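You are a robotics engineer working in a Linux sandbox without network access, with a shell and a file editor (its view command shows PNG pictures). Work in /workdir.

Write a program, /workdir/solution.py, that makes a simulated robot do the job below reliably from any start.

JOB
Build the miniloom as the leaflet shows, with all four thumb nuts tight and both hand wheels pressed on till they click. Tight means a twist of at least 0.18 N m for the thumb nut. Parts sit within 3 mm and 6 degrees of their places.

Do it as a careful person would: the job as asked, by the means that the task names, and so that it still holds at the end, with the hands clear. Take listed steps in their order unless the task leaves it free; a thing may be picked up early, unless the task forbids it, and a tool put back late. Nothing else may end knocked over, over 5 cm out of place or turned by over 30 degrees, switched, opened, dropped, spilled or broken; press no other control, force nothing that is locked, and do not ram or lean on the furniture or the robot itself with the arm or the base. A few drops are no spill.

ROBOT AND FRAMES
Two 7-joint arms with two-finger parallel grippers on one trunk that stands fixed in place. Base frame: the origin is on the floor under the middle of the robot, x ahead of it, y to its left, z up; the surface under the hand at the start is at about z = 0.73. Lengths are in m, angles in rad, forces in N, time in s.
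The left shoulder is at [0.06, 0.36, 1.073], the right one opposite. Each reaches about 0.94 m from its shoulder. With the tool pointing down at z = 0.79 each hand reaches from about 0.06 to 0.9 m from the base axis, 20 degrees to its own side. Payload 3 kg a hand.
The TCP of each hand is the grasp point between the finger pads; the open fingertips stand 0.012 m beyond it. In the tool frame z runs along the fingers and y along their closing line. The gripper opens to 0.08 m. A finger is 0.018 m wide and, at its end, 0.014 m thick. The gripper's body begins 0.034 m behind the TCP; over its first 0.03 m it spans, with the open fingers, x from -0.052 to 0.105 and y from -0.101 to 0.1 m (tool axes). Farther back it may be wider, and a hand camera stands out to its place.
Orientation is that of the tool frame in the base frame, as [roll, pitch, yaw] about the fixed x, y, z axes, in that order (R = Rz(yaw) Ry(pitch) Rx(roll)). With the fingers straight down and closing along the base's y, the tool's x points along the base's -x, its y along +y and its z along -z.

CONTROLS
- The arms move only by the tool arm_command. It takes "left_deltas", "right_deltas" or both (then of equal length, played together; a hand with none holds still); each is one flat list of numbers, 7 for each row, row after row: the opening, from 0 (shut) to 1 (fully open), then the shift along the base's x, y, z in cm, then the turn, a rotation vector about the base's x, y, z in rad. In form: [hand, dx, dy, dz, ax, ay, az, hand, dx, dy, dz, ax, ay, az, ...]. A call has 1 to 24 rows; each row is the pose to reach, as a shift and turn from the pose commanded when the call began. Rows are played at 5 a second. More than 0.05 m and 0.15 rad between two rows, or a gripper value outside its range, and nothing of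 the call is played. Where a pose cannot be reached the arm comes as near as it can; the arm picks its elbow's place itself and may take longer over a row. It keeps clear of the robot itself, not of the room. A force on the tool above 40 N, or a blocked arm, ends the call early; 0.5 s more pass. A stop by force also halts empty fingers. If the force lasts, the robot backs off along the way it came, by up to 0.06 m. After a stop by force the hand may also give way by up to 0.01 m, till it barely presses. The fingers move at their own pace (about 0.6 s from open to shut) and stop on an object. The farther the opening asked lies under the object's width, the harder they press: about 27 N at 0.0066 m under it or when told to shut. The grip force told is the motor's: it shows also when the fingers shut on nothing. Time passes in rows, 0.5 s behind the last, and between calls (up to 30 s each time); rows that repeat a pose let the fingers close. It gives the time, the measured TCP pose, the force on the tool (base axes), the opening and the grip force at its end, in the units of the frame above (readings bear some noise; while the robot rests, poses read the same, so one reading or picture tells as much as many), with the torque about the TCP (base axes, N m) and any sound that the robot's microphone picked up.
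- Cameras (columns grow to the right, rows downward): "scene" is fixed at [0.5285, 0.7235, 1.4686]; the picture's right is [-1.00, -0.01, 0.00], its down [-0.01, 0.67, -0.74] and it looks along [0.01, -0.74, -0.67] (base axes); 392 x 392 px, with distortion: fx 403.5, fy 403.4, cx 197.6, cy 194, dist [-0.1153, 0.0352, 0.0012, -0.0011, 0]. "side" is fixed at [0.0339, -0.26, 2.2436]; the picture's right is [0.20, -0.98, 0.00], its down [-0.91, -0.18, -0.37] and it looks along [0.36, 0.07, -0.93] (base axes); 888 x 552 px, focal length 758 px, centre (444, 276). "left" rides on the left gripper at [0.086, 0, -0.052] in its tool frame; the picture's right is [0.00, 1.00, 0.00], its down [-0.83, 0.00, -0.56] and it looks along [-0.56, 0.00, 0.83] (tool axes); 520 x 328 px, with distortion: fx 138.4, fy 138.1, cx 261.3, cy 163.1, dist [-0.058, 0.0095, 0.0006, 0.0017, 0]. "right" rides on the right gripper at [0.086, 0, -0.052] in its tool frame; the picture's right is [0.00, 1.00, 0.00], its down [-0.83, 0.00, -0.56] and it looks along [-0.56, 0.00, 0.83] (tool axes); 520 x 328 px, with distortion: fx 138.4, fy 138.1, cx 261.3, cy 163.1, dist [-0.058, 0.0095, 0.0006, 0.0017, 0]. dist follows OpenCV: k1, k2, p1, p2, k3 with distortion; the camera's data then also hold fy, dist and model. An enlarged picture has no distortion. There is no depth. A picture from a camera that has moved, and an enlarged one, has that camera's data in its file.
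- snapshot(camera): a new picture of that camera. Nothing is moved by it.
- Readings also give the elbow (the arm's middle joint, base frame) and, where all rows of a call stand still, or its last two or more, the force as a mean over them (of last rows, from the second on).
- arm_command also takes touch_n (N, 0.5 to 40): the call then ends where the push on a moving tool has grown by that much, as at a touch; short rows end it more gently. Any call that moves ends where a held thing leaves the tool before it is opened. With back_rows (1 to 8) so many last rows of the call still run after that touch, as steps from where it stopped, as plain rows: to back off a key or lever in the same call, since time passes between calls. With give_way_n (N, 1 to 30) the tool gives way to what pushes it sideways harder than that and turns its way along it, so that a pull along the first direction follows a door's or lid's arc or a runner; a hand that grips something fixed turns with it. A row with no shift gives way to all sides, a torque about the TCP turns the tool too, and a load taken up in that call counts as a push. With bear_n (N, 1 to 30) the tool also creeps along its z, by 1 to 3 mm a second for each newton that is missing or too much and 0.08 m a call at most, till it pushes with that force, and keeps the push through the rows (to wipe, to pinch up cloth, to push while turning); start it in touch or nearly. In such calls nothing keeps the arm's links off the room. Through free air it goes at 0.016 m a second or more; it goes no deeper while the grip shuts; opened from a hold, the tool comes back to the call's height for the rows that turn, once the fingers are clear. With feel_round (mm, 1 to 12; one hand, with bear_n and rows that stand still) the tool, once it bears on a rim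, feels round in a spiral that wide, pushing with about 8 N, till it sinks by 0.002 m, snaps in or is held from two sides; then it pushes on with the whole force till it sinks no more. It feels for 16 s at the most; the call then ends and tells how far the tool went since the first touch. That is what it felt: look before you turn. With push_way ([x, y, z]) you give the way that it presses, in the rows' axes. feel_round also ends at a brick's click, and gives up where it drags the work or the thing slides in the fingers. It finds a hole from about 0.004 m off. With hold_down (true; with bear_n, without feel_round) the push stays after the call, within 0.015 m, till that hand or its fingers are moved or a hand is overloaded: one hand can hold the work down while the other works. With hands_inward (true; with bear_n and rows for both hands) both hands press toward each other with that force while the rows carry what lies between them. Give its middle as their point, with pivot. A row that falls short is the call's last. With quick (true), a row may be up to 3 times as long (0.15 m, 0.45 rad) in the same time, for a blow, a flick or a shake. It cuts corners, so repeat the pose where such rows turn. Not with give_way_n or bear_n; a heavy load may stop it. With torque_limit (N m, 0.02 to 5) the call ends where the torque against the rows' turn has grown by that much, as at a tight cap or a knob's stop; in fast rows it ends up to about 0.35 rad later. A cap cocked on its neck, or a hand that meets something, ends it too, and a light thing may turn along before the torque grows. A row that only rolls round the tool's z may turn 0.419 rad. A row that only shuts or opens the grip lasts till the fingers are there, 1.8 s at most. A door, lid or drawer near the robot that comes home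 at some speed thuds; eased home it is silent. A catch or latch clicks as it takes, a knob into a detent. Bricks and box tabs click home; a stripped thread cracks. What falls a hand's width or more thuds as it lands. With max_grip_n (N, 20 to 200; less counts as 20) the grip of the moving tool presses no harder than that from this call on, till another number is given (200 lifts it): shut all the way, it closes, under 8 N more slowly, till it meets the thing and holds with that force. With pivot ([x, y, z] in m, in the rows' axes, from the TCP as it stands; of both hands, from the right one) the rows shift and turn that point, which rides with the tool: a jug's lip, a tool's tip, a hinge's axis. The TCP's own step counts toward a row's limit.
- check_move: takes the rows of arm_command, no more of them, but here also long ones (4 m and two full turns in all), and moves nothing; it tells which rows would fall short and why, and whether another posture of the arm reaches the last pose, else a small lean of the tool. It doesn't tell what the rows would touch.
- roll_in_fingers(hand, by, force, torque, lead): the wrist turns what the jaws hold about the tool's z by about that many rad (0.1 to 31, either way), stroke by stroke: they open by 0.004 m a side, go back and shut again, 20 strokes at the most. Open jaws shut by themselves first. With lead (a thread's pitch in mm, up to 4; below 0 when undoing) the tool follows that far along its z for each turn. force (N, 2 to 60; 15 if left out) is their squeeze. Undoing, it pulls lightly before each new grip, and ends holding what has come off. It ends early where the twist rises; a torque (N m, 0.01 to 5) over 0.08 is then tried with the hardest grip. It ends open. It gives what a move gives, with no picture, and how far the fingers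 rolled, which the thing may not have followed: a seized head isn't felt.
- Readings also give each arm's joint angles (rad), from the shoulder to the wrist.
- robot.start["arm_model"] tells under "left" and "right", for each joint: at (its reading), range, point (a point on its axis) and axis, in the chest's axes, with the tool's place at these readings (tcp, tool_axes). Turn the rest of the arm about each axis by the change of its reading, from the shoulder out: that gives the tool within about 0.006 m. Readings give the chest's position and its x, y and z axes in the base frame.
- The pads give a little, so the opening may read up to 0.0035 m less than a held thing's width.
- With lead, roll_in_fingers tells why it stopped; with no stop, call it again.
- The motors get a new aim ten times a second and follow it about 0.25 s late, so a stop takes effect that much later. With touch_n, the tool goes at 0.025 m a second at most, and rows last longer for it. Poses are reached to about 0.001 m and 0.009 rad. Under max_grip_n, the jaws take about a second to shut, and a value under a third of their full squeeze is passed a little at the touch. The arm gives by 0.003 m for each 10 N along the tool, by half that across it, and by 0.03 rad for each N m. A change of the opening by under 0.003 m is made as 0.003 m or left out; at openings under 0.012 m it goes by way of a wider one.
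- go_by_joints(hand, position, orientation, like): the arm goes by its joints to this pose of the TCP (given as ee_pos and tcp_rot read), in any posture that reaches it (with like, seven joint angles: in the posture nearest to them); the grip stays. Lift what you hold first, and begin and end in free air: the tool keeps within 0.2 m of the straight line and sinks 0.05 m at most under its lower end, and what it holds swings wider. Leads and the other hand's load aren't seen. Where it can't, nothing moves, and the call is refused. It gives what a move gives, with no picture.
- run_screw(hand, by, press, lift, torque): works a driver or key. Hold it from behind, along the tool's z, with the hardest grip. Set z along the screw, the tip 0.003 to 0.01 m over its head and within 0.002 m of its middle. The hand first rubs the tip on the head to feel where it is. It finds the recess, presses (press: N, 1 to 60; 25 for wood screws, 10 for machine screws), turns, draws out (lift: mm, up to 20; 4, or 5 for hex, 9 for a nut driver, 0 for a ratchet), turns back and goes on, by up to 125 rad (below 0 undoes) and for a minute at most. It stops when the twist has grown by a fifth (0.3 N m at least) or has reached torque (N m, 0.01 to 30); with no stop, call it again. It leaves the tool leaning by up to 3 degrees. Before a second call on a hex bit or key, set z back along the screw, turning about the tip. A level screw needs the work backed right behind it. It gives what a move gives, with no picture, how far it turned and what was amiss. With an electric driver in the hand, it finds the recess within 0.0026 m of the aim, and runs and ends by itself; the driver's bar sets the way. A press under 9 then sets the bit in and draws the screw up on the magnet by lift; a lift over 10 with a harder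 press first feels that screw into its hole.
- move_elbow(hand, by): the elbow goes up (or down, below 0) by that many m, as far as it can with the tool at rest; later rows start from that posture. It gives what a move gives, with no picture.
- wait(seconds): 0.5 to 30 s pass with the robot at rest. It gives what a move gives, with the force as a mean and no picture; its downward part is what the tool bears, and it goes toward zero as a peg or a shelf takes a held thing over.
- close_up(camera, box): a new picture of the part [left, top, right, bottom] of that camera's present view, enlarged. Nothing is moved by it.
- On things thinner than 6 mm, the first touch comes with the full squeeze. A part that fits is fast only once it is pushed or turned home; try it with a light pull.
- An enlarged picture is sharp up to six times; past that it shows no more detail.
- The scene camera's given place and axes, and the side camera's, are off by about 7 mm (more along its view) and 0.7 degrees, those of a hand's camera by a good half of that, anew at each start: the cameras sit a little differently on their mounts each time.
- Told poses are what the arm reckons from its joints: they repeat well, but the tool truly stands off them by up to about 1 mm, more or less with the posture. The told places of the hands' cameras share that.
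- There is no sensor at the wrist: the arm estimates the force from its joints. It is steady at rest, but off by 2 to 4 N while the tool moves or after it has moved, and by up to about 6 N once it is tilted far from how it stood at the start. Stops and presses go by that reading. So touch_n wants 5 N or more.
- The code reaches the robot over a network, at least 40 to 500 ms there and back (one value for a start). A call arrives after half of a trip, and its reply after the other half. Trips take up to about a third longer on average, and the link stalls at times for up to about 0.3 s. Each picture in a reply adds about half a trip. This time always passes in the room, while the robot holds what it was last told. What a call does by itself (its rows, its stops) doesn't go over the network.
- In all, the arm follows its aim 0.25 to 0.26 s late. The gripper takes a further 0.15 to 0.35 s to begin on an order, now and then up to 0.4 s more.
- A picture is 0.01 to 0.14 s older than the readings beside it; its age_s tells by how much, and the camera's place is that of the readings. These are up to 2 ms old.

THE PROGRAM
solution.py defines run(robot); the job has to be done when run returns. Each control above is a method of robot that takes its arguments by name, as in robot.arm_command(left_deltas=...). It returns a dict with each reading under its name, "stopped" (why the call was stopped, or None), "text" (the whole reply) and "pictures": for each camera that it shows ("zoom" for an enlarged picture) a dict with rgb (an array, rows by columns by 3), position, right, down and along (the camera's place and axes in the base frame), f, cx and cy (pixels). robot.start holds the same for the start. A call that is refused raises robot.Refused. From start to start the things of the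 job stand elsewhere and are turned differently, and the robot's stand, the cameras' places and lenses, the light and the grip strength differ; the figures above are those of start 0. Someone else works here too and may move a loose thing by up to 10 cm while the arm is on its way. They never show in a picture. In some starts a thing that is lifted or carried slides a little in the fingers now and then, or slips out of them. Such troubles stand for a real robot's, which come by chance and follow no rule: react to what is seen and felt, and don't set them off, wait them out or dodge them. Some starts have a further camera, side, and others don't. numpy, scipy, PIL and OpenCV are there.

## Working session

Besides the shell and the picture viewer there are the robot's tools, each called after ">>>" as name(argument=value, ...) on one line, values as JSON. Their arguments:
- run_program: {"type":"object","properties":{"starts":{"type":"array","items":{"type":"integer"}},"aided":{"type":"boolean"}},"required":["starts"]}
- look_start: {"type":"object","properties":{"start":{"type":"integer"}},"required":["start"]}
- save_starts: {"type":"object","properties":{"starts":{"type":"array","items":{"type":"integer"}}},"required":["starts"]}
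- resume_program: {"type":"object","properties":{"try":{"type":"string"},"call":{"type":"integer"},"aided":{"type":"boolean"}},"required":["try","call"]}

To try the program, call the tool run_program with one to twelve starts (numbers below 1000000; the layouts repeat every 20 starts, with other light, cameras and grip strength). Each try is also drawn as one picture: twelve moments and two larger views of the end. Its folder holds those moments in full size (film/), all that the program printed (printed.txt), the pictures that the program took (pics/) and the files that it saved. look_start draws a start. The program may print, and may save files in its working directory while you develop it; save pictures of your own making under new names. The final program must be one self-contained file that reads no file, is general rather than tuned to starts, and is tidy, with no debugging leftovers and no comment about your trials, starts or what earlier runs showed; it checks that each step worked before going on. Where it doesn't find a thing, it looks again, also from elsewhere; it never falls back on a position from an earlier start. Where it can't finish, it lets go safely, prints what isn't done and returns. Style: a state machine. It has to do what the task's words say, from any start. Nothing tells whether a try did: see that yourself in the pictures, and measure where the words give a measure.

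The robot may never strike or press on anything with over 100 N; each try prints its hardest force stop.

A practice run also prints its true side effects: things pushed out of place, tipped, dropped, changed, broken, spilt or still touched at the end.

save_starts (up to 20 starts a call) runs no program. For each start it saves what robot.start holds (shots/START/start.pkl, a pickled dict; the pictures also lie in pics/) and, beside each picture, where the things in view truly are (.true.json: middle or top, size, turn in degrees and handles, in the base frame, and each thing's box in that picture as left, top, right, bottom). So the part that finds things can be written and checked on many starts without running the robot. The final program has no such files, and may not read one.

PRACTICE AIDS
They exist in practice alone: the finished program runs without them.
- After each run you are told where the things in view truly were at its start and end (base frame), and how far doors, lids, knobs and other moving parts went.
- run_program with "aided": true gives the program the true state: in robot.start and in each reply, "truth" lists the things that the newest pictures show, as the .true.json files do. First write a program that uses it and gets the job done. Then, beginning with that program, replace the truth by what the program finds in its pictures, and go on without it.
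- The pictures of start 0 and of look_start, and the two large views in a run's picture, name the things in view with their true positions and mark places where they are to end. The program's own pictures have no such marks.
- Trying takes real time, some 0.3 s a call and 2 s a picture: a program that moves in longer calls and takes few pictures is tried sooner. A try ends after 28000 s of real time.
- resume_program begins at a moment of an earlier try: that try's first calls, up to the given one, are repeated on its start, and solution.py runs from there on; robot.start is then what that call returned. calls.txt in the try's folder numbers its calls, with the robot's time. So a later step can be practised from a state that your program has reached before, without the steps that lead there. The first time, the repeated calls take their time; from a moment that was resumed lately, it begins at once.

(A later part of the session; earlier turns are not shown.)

```bash
cd /workdir && cat src/b_kit.py src/d_arm.py
```

```text
# ---------------------------------------------------------------- the kit (sizes in mm)
# A part's own x runs along it and its own z points up as it is fitted.
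# The loom's frame has its origin in the middle of the base plate's top.

TABLE_Z = 0.73
PLATE = 20
BOTH = (1, -1)


def at(x, y, z, degrees=0):
    return pose(np.array([x, y, z]) * MM, turn(Z * np.radians(degrees)))


def side_frame_shape():
    solids = [box(6.5, 8, (0, 24))]
    for s in BOTH:
        solids += [box((s * 6.5, s * 59.5), 8, (0, 66)), box((s * 59.5, s * 70.5), 8, (0, 40.7)),
                   box((s * 70.5, s * 125), 8, (0, 66)), box((s * 55, s * 85), 5, (-13, 0)),
                   rod(2, 3, 66, 101, (s * 108, 0), 12)]
    return Shape(solids)


SHAPES = {
    'base': Shape([box(130, 110, (-PLATE, 0))],
                  [box((s * 54.7, s * 85.3), (t * 84.7, t * 95.3), (-15, 0)) for s in BOTH for t in BOTH]),
    'frame': side_frame_shape(),
    'stretcher': Shape([box(98, 6, (-16, 0)), box(81.5, 3.2, (-30, -16))]),
    'beam': Shape([rod(0, 14.07, -79.7, 79.7, facets=8, smooth=False), rod(0, 5, -100, 99, facets=12),
                   rod(0, 3.2, 99, 111, facets=12)]),
    'keeper': Shape([box(125, 8, 5)], [rod(2, 3.6, -5, 5, (s * 108, 0), 16) for s in BOTH] + [box(10.4, 4.4, 5)]),
    'rail': Shape([box(105, 12, 6)], [rod(2, 3.8, -6, 6, (s * 90, 0), 16) for s in BOTH]),
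    'nut': Shape([rod(2, 12.7, -2, 6), rod(2, 7, -6, -2, facets=16)], [rod(2, 3.3, -6, 6, facets=16)]),
    'wheel': Shape([rod(0, 21, -7, 7, facets=32), rod(0, 12.4, 7, 13)]),
    'block': Shape([box((s * 4.6, s * 18), 8, (0, 52)) for s in BOTH] + [box(4.6, 8, (0, 38)), box(10, 4, (-9, 0))]),
    'heddle': Shape([box(102, 4, (-18, 0)), box(79, 1, (-70, -18)), box(81, 4, (-82, -70))]),
    'frame rest': Shape([box(99.5, 15.3, (0, 17))], [box((s * 54.7, s * 85.3), 5.3, (2, 17)) for s in BOTH]),
    'block rest': Shape([box(18, 12.3, (0, 13))], [box(10.5, 4.5, (2, 13))]),
    'wheel rest': Shape([box(15, 10, (0, 42))]),
    'stretcher rest': Shape([box(30, (s * 3.6, s * 15), (0, 14)) for s in BOTH]),
    'heddle rest': Shape([box(40, (s * 4.4, s * 12.4), (0, 16)) for s in BOTH]),
    'leaflet': Shape([Prism([(0, 0), (274, 115), (274, 120), (0, 120)], 1, -212, 212)], spacing=7),
    'tray': Shape([box(155, (0, 300), (0, 33))], spacing=6),
    'table': Shape([box((-222, 425), (-752, 462), (-10, 0))], spacing=100),
    'wall': Shape([box(500, 10, (0, 600))], spacing=10),
}

# The kit's rests, and the parts that may stand in them, round the base plate.
RESTS = [('stretcher rest', at(25, 403, -PLATE)), ('heddle rest', at(25, -403, -PLATE))]
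RESTS += [('frame rest', at(25, s * 180, -PLATE)) for s in BOTH]
RESTS += [('block rest', at(-155, s * 184.7, -PLATE)) for s in BOTH]
RESTS += [('wheel rest', at(-155, y, -PLATE)) for y in (395, -375)]
SURROUNDINGS = [('tray', at(-15, 512, -PLATE)), ('leaflet', at(195, 725, -PLATE)), ('wall', at(0, -830, -PLATE))]
RESTING = [('heddle', at(25, -403, 64)), ('stretcher', at(25, 403, 12))]
RESTING += [('frame', at(25, s * 180, -3.5)) for s in BOTH]
RESTING += [('wheel', at(-155, y, 11, -90)) for y in (378, -392)]

# The leaflet's steps, in order: the kind of part and its seats in the loom.
SEATS = {
    'frame': [at(0, s * 90, 0) for s in BOTH],
    'stretcher': [at(0, 0, 40, 90)],
    'beam': [at(s * 65, 0, 45.7, -90) for s in BOTH],
    'keeper': [at(0, s * 90, 71) for s in BOTH],
    'rail': [at(s * 108, 0, 82, 90) for s in BOTH],
    'nut': [at(s * 108, t * 90, 94) for s in BOTH for t in BOTH],
    'wheel': [at(s * 65, -107, 45.7, -90) for s in BOTH],
    'block': [at(0, s * 90, 76) for s in BOTH],
    'heddle': [at(0, 0, 132, 90)],
}

# How far short of its seat a part first meets the loom, and where it meets it again.
ENTRIES = {'frame': (13,), 'stretcher': (56,), 'beam': (34,), 'keeper': (35,), 'rail': (25,), 'nut': (13,),
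           'wheel': (13,), 'block': (9,), 'heddle': (78, 14)}

# Colours as tints() gives them (red over green, green over blue, brightness), and their spreads.
COLOURS = {
    'table': ((0.00, 0.00, -0.01), (0.03, 0.05, 0.30)),
    'rest': ((0.30, 0.03, -0.10), (0.07, 0.12, 0.38)),
    'base': ((0.54, 0.09, -0.18), (0.07, 0.12, 0.30)),
    'frame': ((0.43, 0.27, 0.20), (0.08, 0.12, 0.30)),
    'stretcher': ((0.66, 0.16, 0.06), (0.10, 0.12, 0.35)),
    'beam': ((0.42, 0.23, 0.28), (0.07, 0.12, 0.30)),
    'keeper': ((0.70, 0.19, -0.03), (0.09, 0.12, 0.30)),
    'rail': ((0.26, 0.01, 0.35), (0.07, 0.12, 0.30)),
    'nut': ((0.39, 0.69, 0.05), (0.11, 0.32, 0.30)),
    'wheel': ((-0.37, -0.15, -0.48), (0.15, 0.12, 0.34)),
    'block': ((0.44, 0.14, -0.48), (0.14, 0.12, 0.30)),
    'heddle': ((0.25, -0.04, 0.22), (0.07, 0.12, 0.30)),
    'glare': ((0.20, -0.22, 0.50), (0.07, 0.12, 0.20)),
    'other': ((0.25, -0.10, -0.30), (0.20, 0.30, 0.70)),
}

# ---------------------------------------------------------------- the hand (tool frame, mm)

DOWN = np.diag([-1.0, 1.0, -1.0])
FULL_OPENING = 0.08
PALM = Shape([Prism([(-34, -20), (-34, 20), (-95, 32), (-125, 32), (-125, -32), (-95, -32)], 1, -102, 102),
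              box((-53, -20), 18, (-90, -47)),
              Prism([(-49, 91), (-75, 109), (-125, 25), (-90, 25), (-60, 70)], 1, -17, 17),
              rod(2, 62, -270, -125, facets=8)], spacing=7)
PALM_BODY = Shape(PALM.solids[:1], spacing=20)


@functools.lru_cache(maxsize=None)
def fingers(opening):
    """Both fingers at an opening in whole mm."""
    inner = opening / 2
    outline = [(inner, 12), (inner, -34), (inner + 27, -34), (inner + 27, -24), (inner + 14, 12)]
    return Shape([Prism([(s * y, z) for y, z in outline[::s]], 0, -9.5, 9.5) for s in BOTH], spacing=6)


# ---------------------------------------------------------------- the arms

SHOULDERS = {'left': np.array([0.06, 0.36, 1.073]), 'right': np.array([0.06, -0.36, 1.073])}
SIDES = {'left': 1, 'right': -1}
PARKED = {'left': pose((0.32, 0.70, 1.12), DOWN), 'right': pose((0.42, -0.56, 1.14), DOWN)}
WRIST_MIDDLE, WRIST_SWING = -0.785, 2.7
FLANGE = 0.207


def reach_margin(hand, tool):
    """How far (m) a tool pose lies inside the arm's reach; the wrist's roll counts 0.1 m a radian."""
    out = (tool[:3, 3] - FLANGE * tool[:3, 2] - SHOULDERS[hand]) @ tool[:3, :3]
    span = np.hypot(out[2], np.hypot(out[0], out[1]) - 0.088)
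    roll = wrap(SIDES[hand] * np.arctan2(-out[1], -out[0]) - WRIST_MIDDLE)
    return min(0.71 - span, 0.5 * (span - 0.215), 0.1 * (WRIST_SWING - abs(roll)))


def lean_and_yaw(hand, tool):
    """Splits a tool pose into a lean and a yaw, the yaw counted the way the wrist can go."""
    along = tool[:3, 2]
    lean = unit(np.cross(-Z, along)) * np.arccos(np.clip(-along[2], -1, 1))
    level = turn(-lean) @ tool[:3, :3] @ DOWN
    out = tool[:3, 3] - FLANGE * along - SHOULDERS[hand]
    middle = np.arctan2(out[1], out[0]) + SIDES[hand] * WRIST_MIDDLE
    return lean, middle + wrap(np.arctan2(level[1, 0], level[0, 0]) - middle)


def between(hand, first, second, stride, swing=0.13):
    """Poses from the first (left out) to the second in even steps."""
    (lean0, yaw0), (lean1, yaw1) = lean_and_yaw(hand, first), lean_and_yaw(hand, second)
    if abs(wrap(yaw1 - yaw0)) < 0.1 and length(second[:2, 3] - first[:2, 3]) < 0.05:
        yaw1 = yaw0 + wrap(yaw1 - yaw0)
    shift = second[:3, 3] - first[:3, 3]
    count = int(np.ceil(max(length(shift) / stride, np.hypot(length(lean1 - lean0), yaw1 - yaw0) / swing, 1e-3)))
    return [pose(first[:3, 3] + share * shift,
                 turn(lean0 + share * (lean1 - lean0)) @ turn(Z * (yaw0 + share * (yaw1 - yaw0))) @ DOWN)
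            for share in np.arange(1, count + 1) / count]


def through(hand, corners, stride, swing=0.13, dwell=0):
    """Even steps through the corners (the first left out), repeating each corner `dwell` times."""
    return [step for first, second in zip(corners, corners[1:])
            for step in between(hand, first, second, stride, swing) + [second] * dwell]


class Arm:
    """One arm with its gripper and camera. Moves count from the measured pose, which evens out sag."""

    def __init__(self, robot, hand):
        self.robot, self.hand = robot, hand
        self.opening, self.mount, self.sounds = FULL_OPENING, np.eye(4), ''
        self.read(robot.start)
        self.lens = View(robot.start['pictures'][hand])
        self.lens_tool = self.pose

    def read(self, reply):
        """Takes in a reply and returns why its call was stopped, or None."""
        self.sounds += ' '.join(line for line in reply['text'].splitlines() if line.startswith('heard'))
        self.joints = np.array(reply[self.hand + '_joint angles'])
        self.roll = SIDES[self.hand] * (WRIST_MIDDLE - self.joints[6])
        self.pose = pose(reply[self.hand + '_ee_pos'],
                         Rotation.from_euler('xyz', reply[self.hand + '_tcp_rot']).as_matrix())
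        self.width = reply[self.hand + '_grip_width']
        self.force, self.torque = (np.array(reply[self.hand + name]) for name in ('_force', '_wrist_torque'))
        return reply.get('stopped')

    def rows(self, origin, poses):
        rows, last = [], np.zeros(3)
        for step in (step_between(origin, target) for target in poses):
            last = min((step[3:] + whole * 2 * np.pi * unit(step[3:]) for whole in (0, -1, 1)),
                       key=lambda rotation: length(rotation - last))
            rows += [self.opening / FULL_OPENING, *(100 * step[:3]), *last]
        return {self.hand + '_deltas': [float(value) for value in rows]}

    def play(self, poses, **options):
        """Runs through the poses and returns why it stopped short, or None."""
        origin = self.pose
        for first in range(0, len(poses), 22):
            batch = poses[first:first + 22]
            stopped = self.read(self.robot.arm_command(**self.rows(origin, batch), **options))
            origin = batch[-1]
            if stopped:
                return stopped
            if length(step_between(origin, self.pose) * (1, 1, 1, 0.2, 0.2, 0.2)) > 0.025:
                return 'the arm fell short'
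        return None

    def move(self, *corners, stride=0.04, **options):
        return self.play(through(self.hand, [self.pose, *corners], stride, dwell=1), **options)

    def twist(self, angle, sink=0.0, swing=0.41, **options):
        """Lowers the upright tool by `sink`, then turns it clockwise as seen from above."""
        steps = np.linspace(0, -angle, int(abs(angle) / swing) + 2)
        return self.play([nudged(self.pose, np.r_[-sink * Z, step * Z]) for step in steps], **options)

    def raise_elbow(self):
        """Brings the elbow back up if it has swung out to the side."""
        if abs(np.sin(self.joints[1]) * np.sin(self.joints[2])) > 0.35:
            with contextlib.suppress(self.robot.Refused):
                self.read(self.robot.move_elbow(hand=self.hand, by=0.4))

    def straighten(self):
        """In free air: untwists the shoulder and the upper arm."""
        self.raise_elbow()
        if abs(self.joints[2]) > 0.4:
            out, like = carry(self.pose, -FLANGE * Z) - SHOULDERS[self.hand], self.joints.copy()
            like[[0, 1, 2, 4]] = -SIDES[self.hand] * np.arctan2(out[1], out[0]), like[1] * np.cos(like[2]), 0, 0
            with contextlib.suppress(self.robot.Refused):
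                self.read(self.robot.go_by_joints(
                    hand=self.hand, position=self.pose[:3, 3].tolist(), like=like.tolist(),
                    orientation=Rotation.from_matrix(self.pose[:3, :3]).as_euler('xyz').tolist()))

    def can_follow(self, corners):
        steps = through(self.hand, [self.pose, *corners], 1.0, 1.2)
        try:
            return 'fall short' not in self.robot.check_move(**self.rows(self.pose, steps[:24]))['text']
        except self.robot.Refused:
            return False

    def grip(self, opening):
        self.opening = min(opening, FULL_OPENING)
        self.play([self.pose] * 4)

    def holds(self, width, or_less=False):
        """Whether the shut fingers stand as far apart as on a thing that many mm wide."""
        return (3 if or_less else width - 4.5) < self.width / MM < width + 2.5 + 3 * or_less

    def window(self, points):
        """The part of the camera's picture that shows the points."""
        pixels = self.lens.project(carry(self.lens_tool @ inverse(self.pose), points))[0]
        size = np.array(self.lens.rgb.shape[1::-1])
        low = np.clip(pixels.min(0) - 12, 0, size - 70)
        return np.r_[low, np.clip(pixels.max(0) + 12, low + 70, size)]

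    def look(self, window):
        picture = self.robot.close_up(camera=self.hand, box=[int(value) for value in window])['pictures']['zoom']
        return View(picture, self.mount, [(fingers(round(self.width / MM)), self.pose), (PALM_BODY, self.pose)])
```

```bash
cd /workdir && cat src/a_geom.py src/e_bench.py && cat x_dev.py
```

```text
import contextlib
import functools
import itertools

import cv2
import numpy as np
from scipy import ndimage
from scipy.spatial.transform import Rotation

MM = 0.001
X, Y, Z = np.eye(3)
ALONE = np.eye(4)


# ---------------------------------------------------------------- poses

def turn(vector):
    return Rotation.from_rotvec(vector).as_matrix()


def turn_of(matrix):
    return Rotation.from_matrix(matrix).as_rotvec()


def pose(position=(0, 0, 0), rotation=None):
    result = np.eye(4)
    result[:3, 3] = position
    if rotation is not None:
        result[:3, :3] = rotation
    return result


def inverse(frame):
    return pose(-frame[:3, :3].T @ frame[:3, 3], frame[:3, :3].T)


def carry(frame, points):
    return np.asarray(points, float) @ frame[:3, :3].T + frame[:3, 3]


def shifted(frame, shift):
    return pose(frame[:3, 3] + shift, frame[:3, :3])


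def nudged(frame, step):
    """The frame shifted by step[:3] and turned by step[3:] about its own origin."""
    return pose(frame[:3, 3] + step[:3], turn(step[3:]) @ frame[:3, :3])


def step_between(first, second):
    return np.r_[second[:3, 3] - first[:3, 3], turn_of(second[:3, :3] @ first[:3, :3].T)]


def length(vectors):
    return np.linalg.norm(vectors, axis=-1)


def unit(vectors):
    return vectors / np.maximum(length(vectors), 1e-12)[..., None]


def wrap(angle):
    return (angle + np.pi) % (2 * np.pi) - np.pi


# ---------------------------------------------------------------- shapes

class Prism:
    """A convex outline (mm, anticlockwise) drawn out along a coordinate axis."""

    def __init__(self, outline, axis, low, high, smooth=False):
        outline = np.asarray(outline, float)
        self.smooth = smooth
        self.axis = np.eye(3)[axis]
        across = np.eye(3)[[(axis + 1) % 3, (axis + 2) % 3]]
        self.rings = [(outline @ across + level * self.axis) * MM for level in (low, high)]
        self.corners = np.vstack(self.rings)
        self.sides = unit(np.cross(np.roll(self.rings[0], -1, 0) - self.rings[0], self.axis))
        self.normals = np.vstack([self.sides, -self.axis, self.axis])
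        self.offsets = (self.corners @ self.normals.T).max(0)

    def distance(self, points):
        """Height over the farthest face: below zero inside."""
        return (points @ self.normals.T - self.offsets).max(-1)

    def edges(self):
        """Start, end, the two faces' normals, and whether it shows only as an outline."""
        count = len(self.sides)
        for i, side in enumerate(self.sides):
            for ring, cap in zip(self.rings, (-self.axis, self.axis)):
                yield ring[i], ring[(i + 1) % count], side, cap, False
            yield self.rings[0][i], self.rings[1][i], side, self.sides[i - 1], self.smooth

    def skin(self, spacing):
        """Points all over the surface."""
        def spread(first, second):
            return np.linspace(first, second, int(length(second - first).max() / spacing) + 2)

        ring = self.rings[0]
        rim = np.vstack([spread(a, b)[1:] for a, b in zip(ring, np.roll(ring, -1, 0))])
        grid = np.stack(np.meshgrid(*[np.arange(a, b + 1e-9, 1.5 * spacing)
                                      for a, b in zip(ring.min(0), ring.max(0))]), -1).reshape(-1, 3)
        cap, rise = grid[self.distance(grid) < 1e-6], self.rings[1][0] - ring[0]
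        return np.vstack([spread(rim, rim + rise).reshape(-1, 3), cap, cap + rise])

    def meets(self, eye, rays, grow=0.0):
        """After how many of their lengths the rays from the eye meet the prism; infinite if they miss it."""
        rate = self.normals @ rays.T + 1e-12
        reached = (self.offsets + grow - self.normals @ eye)[:, None] / rate
        enter = np.where(rate < 0, reached, 0).max(0)
        return np.where(enter < np.where(rate > 0, reached, np.inf).min(0), enter, np.inf)


def box(x, y, z):
    """A box from three spans (mm); a plain number stands for plus and minus that."""
    (x0, x1), (y0, y1), (z0, z1) = [(-s, s) if np.isscalar(s) else sorted(s) for s in (x, y, z)]
    return Prism([(x0, y0), (x1, y0), (x1, y1), (x0, y1)], 2, z0, z1)


def rod(axis, radius, low, high, centre=(0, 0), facets=24, smooth=True):
    angles = (np.arange(facets) + 0.5) * 2 * np.pi / facets
    outline = np.c_[np.cos(angles), np.sin(angles)] * radius + centre
    return Prism(outline, axis, low, high, smooth)


class Shape:
    """Prisms less holes, with points sampled along the edges that a camera can see."""

    def __init__(self, solids, holes=(), spacing=2.5):
        self.solids, self.holes = list(solids), list(holes)
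        self.corners = np.vstack([solid.corners for solid in self.solids])
        self.skin = np.vstack([solid.skin(2 * spacing * MM) for solid in self.solids])
        rows = []
        for prism in self.solids + self.holes:
            is_hole = prism in self.holes
            for start, end, first, second, outline_only in prism.edges():
                if is_hole and abs(second @ prism.axis) < 0.5:
                    continue
                count = int(length(end - start) / (spacing * MM) + 1.137)
                for share in (np.arange(count) + 0.5) / count:
                    rows.append(np.r_[start + share * (end - start), unit(end - start),
                                      -first if is_hole else first, second, outline_only, is_hole])
        rows = np.array(rows)
        points, first, second = rows[:, :3], rows[:, 6:9], rows[:, 9:12]
        probe = 0.3 * MM
        real = self.holds(points - probe * (first + second))
        for a, b in ((1, 1), (1, -0.5), (-0.5, 1)):
            real &= ~self.holds(points + probe * (a * first + b * second))
        rows = rows[real]
        self.points, self.tangents = rows[:, :3], rows[:, 3:6]
        self.outline_only, self.on_hole = rows[:, 12] > 0, rows[:, 13] > 0
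        self.first = np.where(self.on_hole[:, None], rows[:, 9:12], rows[:, 6:9])
        self.second = rows[:, 9:12]

    def holds(self, points, depth=0.0):
        inside = self.distance(points) < -depth
        for hole in self.holes:
            inside &= hole.distance(points) > depth
        return inside

    def distance(self, points):
        return np.min([solid.distance(points) for solid in self.solids], 0)

    def hides(self, eye, points, grow):
        return np.any([solid.meets(eye, points - eye, grow) < 1 for solid in self.solids], 0)

    def edges_seen_from(self, eye):
        """Indices of the edge points that face the eye, and which of them lie on the outline."""
        sight = unit(eye - self.points)
        first, second = (sight * self.first).sum(1), (sight * self.second).sum(1)
        outline = (first > 0) != (second > 0)
        crease = (np.minimum(first, second) > 0.2) & ~self.outline_only
        crease &= ((self.first * self.second).sum(1) < 0.5) | self.on_hole
        index = np.flatnonzero(outline | crease)
        index = index[~self.hides(eye, self.points[index], -0.3 * MM)]
        return index, (outline | self.on_hole)[index]


# ---------------------------------------------------------------- what stands where

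class Body:
    """A thing of a known kind at a known pose. It unpacks as (shape, frame)."""

    def __init__(self, kind, frame, seat=None):
        self.kind, self.shape, self.frame, self.seat = kind, SHAPES[kind], frame, seat

    def __iter__(self):
        return iter((self.shape, self.frame))

    @property
    def centre(self):
        return self.frame[:3, 3]

    @property
    def upright(self):
        return self.frame[2, 2] > 0.998

    @property
    def corners(self):
        return carry(self.frame, self.shape.corners)

    @property
    def skin(self):
        return carry(self.frame, self.shape.skin)

    def off(self, frame):
        """How many mm its ends lie from where they would in that pose."""
        ends = self.shape.corners * X
        return length(carry(frame, ends) - carry(self.frame, ends)).max() / MM


def overlaps(body, others):
    points = body.skin[::3]
    return any(length(other.centre - body.centre) < 0.45
               and other.shape.holds(carry(inverse(other.frame), points), 3.5 * MM).any() for other in others)


class Bench:
    """All that is known of the table: the plate, what stays put, and the loose and the fitted parts."""

    def __init__(self, plate):
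        self.plate = Body('base', plate)
        self.origin = pose(plate[:3, 3])
        self.fixed = [Body(kind, self.origin @ place) for kind, place in RESTS + SURROUNDINGS]
        self.rests = [(kind, self.origin @ place) for kind, place in RESTING]
        self.loose, self.fitted = [], []
        self.table = Body('table', self.origin @ at(0, 0, -PLATE))
        self.low, self.high = self.table.corners.min(0)[:2], self.table.corners.max(0)[:2]

    def bodies(self, *without):
        return [body for body in [self.plate] + self.fixed + self.fitted + self.loose if body not in without]

    def move_plate(self, frame):
        self.plate.frame = frame
        for part in self.fitted:
            part.frame = frame @ part.seat

    def seat(self, part, seat):
        part.seat = seat
        self.loose.remove(part)
        self.fitted.append(part)
        self.move_plate(levelled(self.plate.frame))

    def free_seats(self, kind):
        taken = [part.seat[:3, 3] for part in self.fitted if part.kind == kind]
        return [seat for seat in SEATS[kind] if all(length(seat[:3, 3] - place) > 0.03 for place in taken)]

    def next_kind(self):
        return next((kind for kind in SEATS if self.free_seats(kind)), None)

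    def unfound(self, kind):
        return len(self.free_seats(kind)) - sum(part.kind == kind for part in self.loose)

    def when_due(self, kind):
        """The bodies that can't be moved aside when it is this kind's turn."""
        earlier = itertools.takewhile(lambda other: other != kind, SEATS)
        return [self.plate] + self.fixed + self.fitted + [
            Body(other, self.plate.frame @ seat) for other in earlier for seat in self.free_seats(other)]

    def over_plate(self, point):
        return (np.abs(carry(inverse(self.plate.frame), point)[:2]) < (0.13, 0.11)).all()


class Relief:
    """A height map of some bodies, for finding free ground and the height to travel at."""

    CELL = 5 * MM
    CORNER, SIZE = np.array([-0.1, -1.2]), (300, 480)

    def __init__(self, bodies):
        points = np.vstack([body.skin for body in bodies])
        heights = np.full(self.SIZE, TABLE_Z)
        np.maximum.at(heights, self.cells(points), points[:, 2])
        self.heights = ndimage.grey_closing(heights, 4)
        self.padded = np.maximum(ndimage.maximum_filter(heights, 9), TABLE_Z + 0.045)

    def cells(self, points):
        cells = np.clip(np.round((points[..., :2] - self.CORNER) / self.CELL), 0, np.subtract(self.SIZE, 1))
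        return cells[..., 0].astype(int), cells[..., 1].astype(int)

    def room(self, floor):
        """For each cell: how far the ground round it is level at that height."""
        return ndimage.distance_transform_edt(np.abs(self.heights - floor) < 2.5 * MM) * self.CELL

    def route(self, hand, start, goal, load=()):
        """The corners of a way up, across and down that clears everything, or None.
        `load` holds the points of what the hand carries, in the tool's frame."""
        points = np.vstack([PALM.skin, fingers(30).skin, fingers(80).skin, *load])
        routes = []
        for pulls in itertools.product((0, 0.5, 1), repeat=2):
            turns = [shifted(end, X * pull * (np.clip(end[0, 3], 0.45, 0.5) - end[0, 3]))
                     for end, pull in zip((start, goal), pulls)]
            flat = [start] + [corner for corner, pull in zip(turns, pulls) if pull] + [goal]
            height = max(self.height_for(step, points) for step in [start] + through(hand, flat, 0.025))
            corners = [shifted(corner, Z * max(height - corner[2, 3], 0)) for corner in flat]
            least = min(reach_margin(hand, start), reach_margin(hand, goal), 0) - 0.003
            if all(reach_margin(hand, step) > least for step in through(hand, corners, 0.025)[1:]):
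                routes.append((height + 0.01 * sum(pulls), corners + [goal]))
                if height < TABLE_Z + 0.25:
                    break
        return min(routes, key=lambda route: route[0])[1] if routes else None

    def height_for(self, tool, points):
        points = carry(tool, points)
        return tool[2, 3] + (self.padded[self.cells(points)] - points[:, 2]).max() + 0.025


# ======== dev hooks
import pickle,time,zlib,base64
DEV={'calls':0,'n':0,'t':time.time(),'reply':{}}
def r1(x,n=1): return np.round(np.asarray(x,float),n).tolist()
class Spy:
    def __init__(s,r): s._r=r; s.start=r.start; s.Refused=r.Refused
    def __getattr__(s,n):
        def f(**k):
            DEV['calls']+=1; r=getattr(s._r,n)(**k)
            if n in('close_up','snapshot'): DEV['meta']={a:b for a,b in list(r['pictures'].values())[-1].items() if a!='rgb'}; DEV['meta']['truth']=r.get('truth')
            if 'time_s' in r: DEV['reply']=r
            if r.get('stopped'): log('   stop:',r['stopped'][:110])
            if 'feel_round' in k: log('   feel:',' | '.join(l for l in r['text'].split('\n') if not l.startswith(('left','right_','time_s','chest','right joints')))[:400])
            if r.get('stopped') and DEV['B'].held is not None: log('      at',r1((np.array(r[DEV['B'].arm.hand+'_ee_pos'])-DEV['B'].goal()[:3,3])*1e3))
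            if 'out of reach' in r['text']: log('   reach:',[l for l in r['text'].split('\n') if 'out of reach' in l][0][:250])
            if n=='check_move' and 'fall short' in r['text']: log('   check:',r['text'][:260])
            for l in r['text'].split('\n'):
                if any(w in l for w in ('sound','click','thud','crack','hear')): log('   heard:',l[:200])
            return r
        return f
LOG=open('log.txt','w')
def log(*a): print(*a,file=LOG,flush=True)
def draw(name,views,bodies,others=()):
    ims=[]
    for v in views:
        s=min(780/v.rgb.shape[1],492/v.rgb.shape[0]); im=cv2.resize(v.rgb[...,::-1].astype(np.uint8),None,fx=s,fy=s,interpolation=cv2.INTER_CUBIC)
        bl=v.blockers; v.blockers=bl[:2]; bs=bl[2:]+bodies
        for i,(sh,T) in enumerate(bs):
            e=Edges(v,sh,T,[b for k,b in enumerate(bs) if k!=i]+list(others))
            for p,o in zip(v.project(carry(T,sh.points[e.index]))[0],e.outline): cv2.circle(im,tuple(int(x) for x in ((p+.5)*s-.5)*16),14,((255,0,255) if i==0 else (255,0,0)) if o else (255,255,0),-1,cv2.LINE_AA,4)
        v.blockers=bl; c=np.zeros((492,780,3),np.uint8); c[:im.shape[0],:im.shape[1]]=im[:492,:780]; ims.append(c)
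    cv2.imwrite(f"o{DEV['calls']:03d}_{name}.jpg",np.hstack(ims))
_locate,_fit_held,_fit_loom,_step=Scene.locate,fit_held,fit_loom,Builder.step
def locate(S,kind,frame,spread):
    x=_locate(S,kind,frame,spread)
    if DEV['state'] in('inspect','check'):
        log('   locate',kind,r1([x.sure,x.fit.quality,x.support],2),r1(step_between(frame,x.frame)*1e3)); draw(kind,S.views[:2],[(SHAPES[kind],x.frame)],S.known)
    return x
Scene.locate=locate; _bo=Scene.best_of
def bo(S,kind,frames,upright):
    x=_bo(S,kind,frames,upright)
    if x and x.sure>.4 and DEV['B'].job:
        log('   cand',kind,upright,r1([x.sure,x.fit.quality,x.support],2),r1(x.frame[:3,3]*1e3,0),r1(x.frame[2,:3],2))
        if x.sure>LIKELY: draw('found_'+kind,S.nearest(x.frame[:3,3])[:2],[(SHAPES[kind],x.frame)],S.known)
    return x
Scene.best_of=bo
def fit_held(part,held,tool,views,others):
    F=_fit_held(part,held,tool,views,others); log('   held',r1([F.quality,F.weakest],2),F.count,r1(step_between(held,F.frame)*1e3)); return F
def fit_loom(bench,views,spread):
    F=_fit_loom(bench,views,spread); log('   loom',r1([F.quality,F.weakest],2),F.count,r1(step_between(bench.origin,F.frame)*1e3))
    draw('loom',views[-2:],[(bench.plate.shape,F.frame)]+[(p.shape,F.frame@p.seat) for p in bench.fitted]); return F
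class Pk(pickle.Pickler):
    def persistent_id(s,o):
        if isinstance(o,Spy): return ('robot',)
        if isinstance(o,type) and globals().get(o.__name__) is o and o.__name__!='Rotation': return ('class',o.__name__)
        if isinstance(o,Shape) and o in SHAPES.values(): return ('shape',next(k for k,v in SHAPES.items() if v is o))
        if isinstance(o,np.ndarray) and o.size>20000: return ('zeros',o.shape)
def unpk(f,robot):
    class U(pickle.Unpickler):
        def persistent_load(s,p): return robot if p[0]=='robot' else globals()[p[1]] if p[0]=='class' else SHAPES[p[1]] if p[0]=='shape' else np.zeros(p[1],np.float32)
    return U(f).load()
def dstep(B,state):
    n=state.__name__; DEV['B']=B; DEV['state']=n; j=B.job; x=''
    if j:
        for st in (j.source,j.target,(j.sequel or j).target): st.__dict__.pop('crowd',None)
    with open(f"s{DEV['calls']:03d}.pkl",'wb') as f: Pk(f).dump((B,n))
    if n=='approach':
        g=j.grasp.tool; x=f"== {j.hand} {j.kind} mid {inverse(g)[0,3]*1e3:.0f} pitch {np.degrees(np.arcsin(g[2,0])):.0f} cost {j.cost:.1f} from {r1((j.part.centre-B.bench.origin[:3,3])*1e3,0)} to {r1((j.target.frame[:3,3]-B.bench.origin[:3,3])*1e3,0)} {'HANDOVER' if j.sequel else 'ASIDE' if j.target.seat is None else ''}"
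    elif B.held is not None and n not in('lift','carry','recover','withdraw'): x=f"short {B.shortfall():.1f} err {r1(step_between(B.goal(B.shortfall()),B.arm.pose)*1e3)} F {r1(B.arm.force)} w {B.arm.width*1e3:.1f}"
    if n in('screw','regrip','release') and j.kind=='nut': x+=f" h {B.height:.1f} proofs {B.proofs} roll {B.arm.roll:.1f} gf {DEV['reply'][B.arm.hand+'_gripper_force']}"
    if n in('inspect','insert','recover') and hasattr(B.arm,'joints'): x+=f" q {r1(B.arm.joints)}"
    log(f"{DEV['calls']} t{DEV['reply'].get('time_s',0):.0f} r{time.time()-DEV['t']:.0f} {n}",x)
    if STOP(B,n): return None
    out=_step(B,state)
    if n in('survey','search'): log('   MISSING',[k for k in SEATS if B.bench.unfound(k)],len(B.leads))
    return out
Builder.step=dstep
_look=Arm.look
def look(a,*p,**k):
    v=_look(a,*p,**k)
    with open('looks.pkl','ab') as f: pickle.dump((DEV['calls'],DEV['meta'],a.mount,a.pose,a.width),f)
    return v
Arm.look=look
def STOP(B,n): return False
RESUME=None
def EXP(B,n): return getattr(B,n)
def run(robot):
    robot=Spy(robot)
    if RESUME is None: return Builder(robot).run()
    import io
    B,n=unpk(io.BytesIO(zlib.decompress(base64.b64decode(RESUME[1]))),robot); DEV['calls']=RESUME[0]; DEV['B']=B
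    state=EXP(B,n)
    while state: state=B.step(state)
def st(B,tag='',a=None):
    r=DEV['reply']; a=a or B.arm; print(tag,f"t{r['time_s']:.0f} r{time.time()-DEV['t']:.0f} short {B.shortfall():.1f} err {r1(step_between(B.goal(B.shortfall()),B.arm.pose)*1e3)} F {r1(a.force)} T {r[a.hand+'_wrist_torque']} w {a.width*1e3:.1f}")
def txt(): t=DEV['reply']['text']; print('  >>',' | '.join(l for l in t.split('\n') if not l.startswith(('left_','right_','time_s','chest','Waits')))[:700])
```

```bash
cd /workdir && sed -n '/^def find_base/,$p' src/g_find.py; sed -n '/^def fit(/,$p' src/c_vision.py; cat ins.py; cat runs/030*/printed.txt | cut -c1-140
```

```text
def find_base(view, known):
    """The base plate as one view gives it, or None."""
    scene = Scene([view], Body('table', pose((0.47, 0.1, TABLE_Z))), known)
    frames = Volume('base', scene.backdrops, (0.2, -0.45), (0.9, 0.4), True).candidates()
    sighting = max((scene.locate('base', start, 20) for frame in frames for start in (frame, pose(frame[:3, 3]))),
                   key=lambda found: found.sure, default=None)
    if sighting is None or sighting.support < 0.4:
        return None
    return levelled(sighting.frame if sighting.frame[0, 0] > 0 else sighting.frame @ at(0, 0, 0, 180))


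def levelled(plate):
    return pose((*plate[:2, 3], TABLE_Z + PLATE * MM), turn(Z * np.arctan2(plate[1, 0], plate[0, 0])))


def fit_held(part, held, tool, views, others):
    """Fits a part in the fingers; `held` is its pose in the tool's frame as last known.
    If that no longer matches, the ways it can slide between the pads are tried."""
    def attempt(grip, slide, freedom, reaches):
        start = grip @ pose(np.array([slide[0], 0, slide[1]]) * MM, turn(Y * np.radians(slide[2])))
        return fit([(part.shape, held)], start, views, others, freedom, reaches, tool[:3, :3])

    best = attempt(tool, (0, 0, 0), (1.5, 0.7, 1, 0.3, 1, 0.4), (2.5, 2, 1.5, 1, 1))
    while best.merit < 1.5:
        slid = max((attempt(best.frame, slide, (4, 0.5, 3, 0.2, 4, 0.3), (4, 3, 2, 1.5, 1))
                    for slide in itertools.product((0, -6, 6), (0, -5, 7), (0, -5, 5, -11, 11))),
                   key=lambda found: found.merit)
        if slid.merit < best.merit + 0.1:
            break
        best = slid
    best.frame = inverse(tool) @ best.frame @ held
    return best
def fit(members, frame, views, others, freedom, reaches, axes=np.eye(3), expected=None, slack=0.6):
    """Fits rigidly joined (shape, place) members to the views, starting at `frame`.
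    `freedom` is the spread allowed (3 x mm, 3 x degrees, along `axes`) about `expected`;
    `reaches` are the search widths (mm), round by round; `slack` (mm) is how far off an edge still counts."""
    expected = frame if expected is None else expected
    stiffness = 1 / np.r_[np.array(freedom[:3]) * MM, np.radians(freedom[3:])] ** 2
    both = np.kron(np.eye(2), axes)

    def gather():
        placed = [(shape, frame @ place) for shape, place in members]
        found = [(Edges(view, *placed[i], placed[:i] + placed[i + 1:] + list(others)), members[i][1])
                 for view in views for i in range(len(members))]
        return [(edges, place) for edges, place in found if len(edges.index)]

    seen, seen_at = gather(), frame
    for reach in reaches:
        if not seen:
            break
        points, across, miss, weight = (np.concatenate(column) for column in zip(
            *[edges.equations(frame @ place, reach * MM) for edges, place in seen]))
        rows = np.hstack([across, np.cross(points - frame[:3, 3], across)]) @ both
        step = robust_step(rows, miss, 0.3 * weight, max(0.4 * reach, 0.5) * MM, stiffness,
                           step_between(expected, frame) @ both)
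        frame = nudged(frame, both @ step)
        if length(step_between(seen_at, frame) * (1, 1, 1, 0.05, 0.05, 0.05)) > 3 * MM:
            seen, seen_at = gather(), frame
    return Fit(frame, [[column[edges.outline] for column in edges.match(frame @ place, (1.4 + slack) * MM)]
                       for edges, place in seen], slack)


def fit_mount(views, plate):
    """Finds how a hand's camera truly sits, and the plate, from views with the wrist turned.
    Returns how well the worst view agrees, the mount and the plate."""
    mount, expected = np.eye(4), plate
    stiffness = 1 / np.array([0.02, 0.02, 1e-5, 1e-5, 1e-5, 0.1] + [0.004] * 3 + [0.007] * 3) ** 2
    for reach in np.geomspace(22, 1.5, 14):
        rows, misses, weights = [], [], []
        for view in views:
            view.remount(mount)
            points, across, miss, weight = Edges(view, SHAPES['base'], plate, ()).equations(plate, reach * MM)
            told = view.told[:3, :3]
            rows.append(np.hstack([across, np.cross(points - plate[:3, 3], across),
                                   -across @ told, -np.cross(points - view.eye, across) @ told]))
            misses.append(miss)
            weights.append(weight)
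        step = robust_step(np.vstack(rows), np.concatenate(misses), 0.1 * np.concatenate(weights),
                           0.5 * reach * MM, stiffness,
                           np.r_[step_between(expected, plate), step_between(np.eye(4), mount)])
        plate, mount = nudged(plate, step[:6]), nudged(mount, step[6:])
    return min(fit([(SHAPES['base'], ALONE)], plate, [view], (), [1] * 6, ()).quality for view in views), mount, plate
import sys,glob,re
kind=sys.argv[1]
for d in sorted(sum([glob.glob(f'runs/{p}*') for p in sys.argv[2:]],[])):
    out=[];on=False;st=''
    for l in open(d+'/log.txt'):
        w=l.split()
        if l[0].isdigit():
            st=w[3]
            if st=='approach': on=w[6]==kind and 'ASIDE' not in l; tag=f"| {w[5][0]}{w[8]},{w[10]}:"
            if on and st=='insert': out+=[tag,f'#{w[0]}']; tag=''
            if on and st in('release','screw','press') and out and out[-1][:1]!='=': out.append('='+w[5])
        elif on and st=='insert':
            if w[0]=='at': out.append(f"{float(w[3][:-1]):.0f}")
            if w[0]=='feel:': out.append('f')
    if out: print(d[14:],*filter(None,out))
(0, 0, 0) 0 e1 [0.4, 0.5, 1.1, -0.4, 5.3] e2 [-0.1, -0.6] -2.9 F [-5.0, 1.0, 11.0] sh 35 piv -1 STOP
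(0, 0, 0) 1.2 e1 [-0.3, 0.6, 1.0, 0.6, -4.7] e2 [0.1, -0.1] 0.3 F [0.0, 0.0, -1.0] sh 29 piv -0 
(0, 0, 0) 0 e1 [-0.4, -0.2, -5.3, -2.9, -4.7] e2 [0.3, 0.2] 4.3 F [-1.0, 0.0, -1.0] sh 28 piv -1 
(0, 0, 0) 1.2 e1 [-0.5, 0.3, -3.5, -0.4, -3.5] e2 [0.1, -0.1] 3.5 F [1.0, 0.0, -1.0] sh 29 piv -0 
(0, 0, 0) 0 e1 [-0.1, -0.4, -5.1, -0.3, -2.7] e2 [0.2, 0.7] 6.5 F [0.0, 0.0, 0.0] sh 29 piv -1 
(0, 0, 0) 1.2 e1 [0.1, 0.1, 3.8, 3.8, 4.1] e2 [0.8, -0.0] 1.1 F [-2.0, 1.0, -0.0] sh 29 piv -3 
(1, 0, 0) 0 e1 [-0.1, 0.1, -7.5, -4.9, -2.0] e2 [0.4, -0.0] -1.0 F [-1.0, -0.0, 0.0] sh 35 piv -1 STOP
(1, 0, 0) 1.2 e1 [-0.1, -0.2, -5.4, 2.7, 7.3] e2 [0.0, 0.1] -0.0 F [-0.0, 0.0, -1.0] sh 29 piv -0 
(-1, 0, 0) 0 e1 [-0.2, 1.0, 3.7, 2.2, -0.8] e2 [0.2, -0.6] -0.8 F [-0.0, 0.0, -0.0] sh 35 piv -3 STOP
(-1, 0, 0) 1.2 e1 [-0.1, -0.9, 3.6, -0.3, -1.5] e2 [-0.2, 0.6] -1.5 F [0.0, 0.0, -1.0] sh 29 piv -1 
(0, 1, 0) 0 e1 [-0.4, -0.7, 3.7, -0.5, -1.8] e2 [0.5, 0.7] -1.7 F [-0.0, 1.0, 0.0] sh 29 piv 0 
(0, 1, 0) 1.2 e1 [-0.1, 0.2, 6.6, 3.5, 0.8] e2 [0.8, 0.0] 2.0 F [-1.0, 1.0, -1.0] sh 29 piv 2 
(0, -1, 0) 0 e1 [-0.1, -0.4, 6.9, 4.2, 0.6] e2 [-0.0, -0.3] 0.7 F [-1.0, 0.0, 3.0] sh 35 piv 1 STOP
(0, -1, 0) 1.2 e1 [-0.4, -0.0, 6.6, 6.2, -0.4] e2 [1.1, -0.5] -0.3 F [-0.0, 1.0, 0.0] sh 35 piv 0 STOP
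(0, 0, 8) 0 e1 [0.1, -0.2, -5.8, 0.2, -0.2] e2 [0.4, -0.4] -0.3 F [-1.0, 1.0, 4.0] sh 30 piv 51 
(0, 0, 8) 1.2 e1 [0.1, 0.3, -3.7, -0.8, 0.1] e2 [-0.4, -0.3] 0.6 F [-0.0, 1.0, 0.0] sh 28 piv -2 
(0, 0, -8) 0 e1 [-0.0, 0.1, 3.5, -2.5, -1.4] e2 [0.6, -0.7] -0.6 F [-0.0, 2.0, 1.0] sh 30 piv -18 
(0, 0, -8) 1.2 e1 [0.4, -0.6, -3.7, -1.0, 0.8] e2 [-0.4, 0.3] -1.0 F [-1.0, 0.0, 2.0] sh 30 piv -15 
(1.8, 0, 0) 0 e1 [0.2, 0.4, 4.1, -3.2, -1.3] e2 [0.0, -0.9] -0.3 F [0.0, 0.0, 1.0] sh 35 piv -4 STOP
(1.8, 0, 0) 1.2 e1 [-0.3, 0.3, 8.3, 1.7, -0.8] e2 [0.6, -0.8] -0.6 F [-1.0, 0.0, 2.0] sh 35 piv 3 STOP
(-1.8, 0, 0) 0 e1 [-0.1, 0.2, -2.0, 0.2, 4.2] e2 [-0.1, 0.0] -3.8 F [-0.0, 0.0, -0.0] sh 35 piv 1 STOP
(-1.8, 0, 0) 1.2 e1 [0.2, -0.2, -2.1, 3.0, -0.2] e2 [0.5, 0.3] 0.8 F [3.0, 0.0, 1.0] sh 29 piv -1 
(0, 1.8, 0) 0 e1 [0.5, 0.4, 7.1, -1.8, 0.5] e2 [0.4, -0.7] 0.6 F [0.0, 1.0, -0.0] sh 29 piv -0 
(0, 1.8, 0) 1.2 e1 [0.3, 0.3, -2.0, -0.8, -0.1] e2 [-0.6, -0.3] -0.1 F [0.0, 0.0, -1.0] sh 29 piv 0 
(0, -1.8, 0) 0 e1 [0.2, 0.1, -2.1, 0.4, -0.5] e2 [0.2, 0.0] -0.5 F [-2.0, 1.0, 1.0] sh 35 piv 0 STOP
(0, -1.8, 0) 1.2 e1 [-0.2, -0.6, 5.9, -0.7, 1.8] e2 [0.1, 0.3] 1.9 F [-1.0, -0.0, -1.0] sh 29 piv 1 
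```

```bash
cd /workdir && for k in keeper rail heddle; do echo $k; python3 ins.py $k 029 | cut -c1-260; done; sed -n '/^def fit_loom/,/^def find_base/p' src/g_find.py
```

```text
keeper
60 | r-30,0: #182 35 f -0 =-0.3 | l-30,0: #205 =0.0
61 | r-30,0: #227 13 f 12 #238 45 42 f 37 f 30 f 14 f
62 | r-30,0: #179 0 =0.2 | l-30,0: #219 =0.4
64 | r-30,0: #197 24 f f -0 #205 1 =1.4 | l-30,0: #225 =-0.4
65 | l-30,0: #196 =0.1 | r-74,-12: #219 -0 =-0.5
66 | r-30,0: #188 =-0.0 | l-30,0: #210 =0.6
67 | l-45,0: #195 11 f 10 #202 =0.5 | r-30,0: #227 35 f 14 f #235 35 f 23 f #247 41 41 f f #261 36 20 f 20
68 | l-30,0: #186 =0.1 | r-30,0: #209 =-0.1
74 | l-30,0: #226 =-0.1 | r54,25: #250 0 =0.1
77 | r-30,0: #215 =-0.1 | l-90,0: #237 =-0.1
78 | l-30,0: #231 =0.4 | r-30,0: #254 =0.0
83 | r-30,0: #186 35 f 22 f 22 #194 0 =0.2 | l-30,0: #217 26 f 22 f 22 #229 39 38 f #240 f f 31 f
rail
60 | r-12,0: #229 -0 =-0.1 | r-28,-12: #248 =-1.7
62 | r-12,0: #239 -0 =-0.3 | l-12,0: #260 =-0.5
64 | l-12,0: #244 =0.1 | r-59,-12: #266 =-0.7
65 | r-12,0: #238 -0 =-0.3 | l-11,-25: #259 =-0.6
66 | r-12,0: #233 =-0.7 | l-12,0: #254 =-0.1
68 | r-12,0: #227 =-1.1 | l-12,0: #248 =-0.4
74 | r-12,0: #271 =-1.5 | l-12,0: #292 =0.8
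77 | r-12,0: #259 =-0.9 | l-54,-25: #279 14 f 3 #286 0 =0.5
78 | r-12,0: #272 =-0.5 | l-12,-12: #292 =-0.7
heddle
60 | r-25,0: #772 #777 14 f 2 =1.6
62 | r-25,0: #793 #798 2 =2.4
64 | r-25,0: #932 #937 =1.7
65 | r-25,0: #785 #790 2 =2.0
66 | r-25,0: #759 #764 2 =1.7
68 | r-25,0: #945 #950 17 17 f 3 f 1 #958 20 20 f 16 f 1 =0.8
74 | r-25,0: #837 #842 4 f #849 4 f #856 1 =1.0
77 | r-25,0: #776 f 4 #782 20 19 f 4 f #794 24 10 f #801 18 18 f 6 f #811 51 f 33 f #819 41 f #826 54 f 36 f 30 f =1.6 | r-45,0: #853 #858 4 f #869 14 f 8 f 2 =2.4
78 | r-25,0: #827 #832 3 f #841 16 14 f 2 =2.4
def fit_loom(bench, views, spread):
    """Fits the plate together with the parts that sit firmly on it, from several starts if the first fits badly."""
    firm = [part for part in bench.fitted if part.kind in ('frame', 'keeper', 'block')]
    members = [(bench.plate.shape, ALONE)] + [(part.shape, part.seat) for part in firm]
    others = [body for body in bench.bodies(bench.plate, *firm) if length(body.centre - bench.plate.centre) < 0.22]

    def attempt(shift):
        start = shifted(bench.plate.frame, shift * MM)
        return fit(members, start, views, others, (spread, spread, 1, 0.2, 0.2, spread / 3),
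                   np.geomspace(spread, 1, 6), expected=levelled(start))

    best = attempt(0 * X)
    if best.merit < 1.2:
        rival = max((attempt(far * way) for far in (6, -6, 13, -13) for way in (X, Y)), key=lambda found: found.merit)
        best = rival if rival.merit > best.merit + 0.15 else best
    return best


def find_base(view, known):
```

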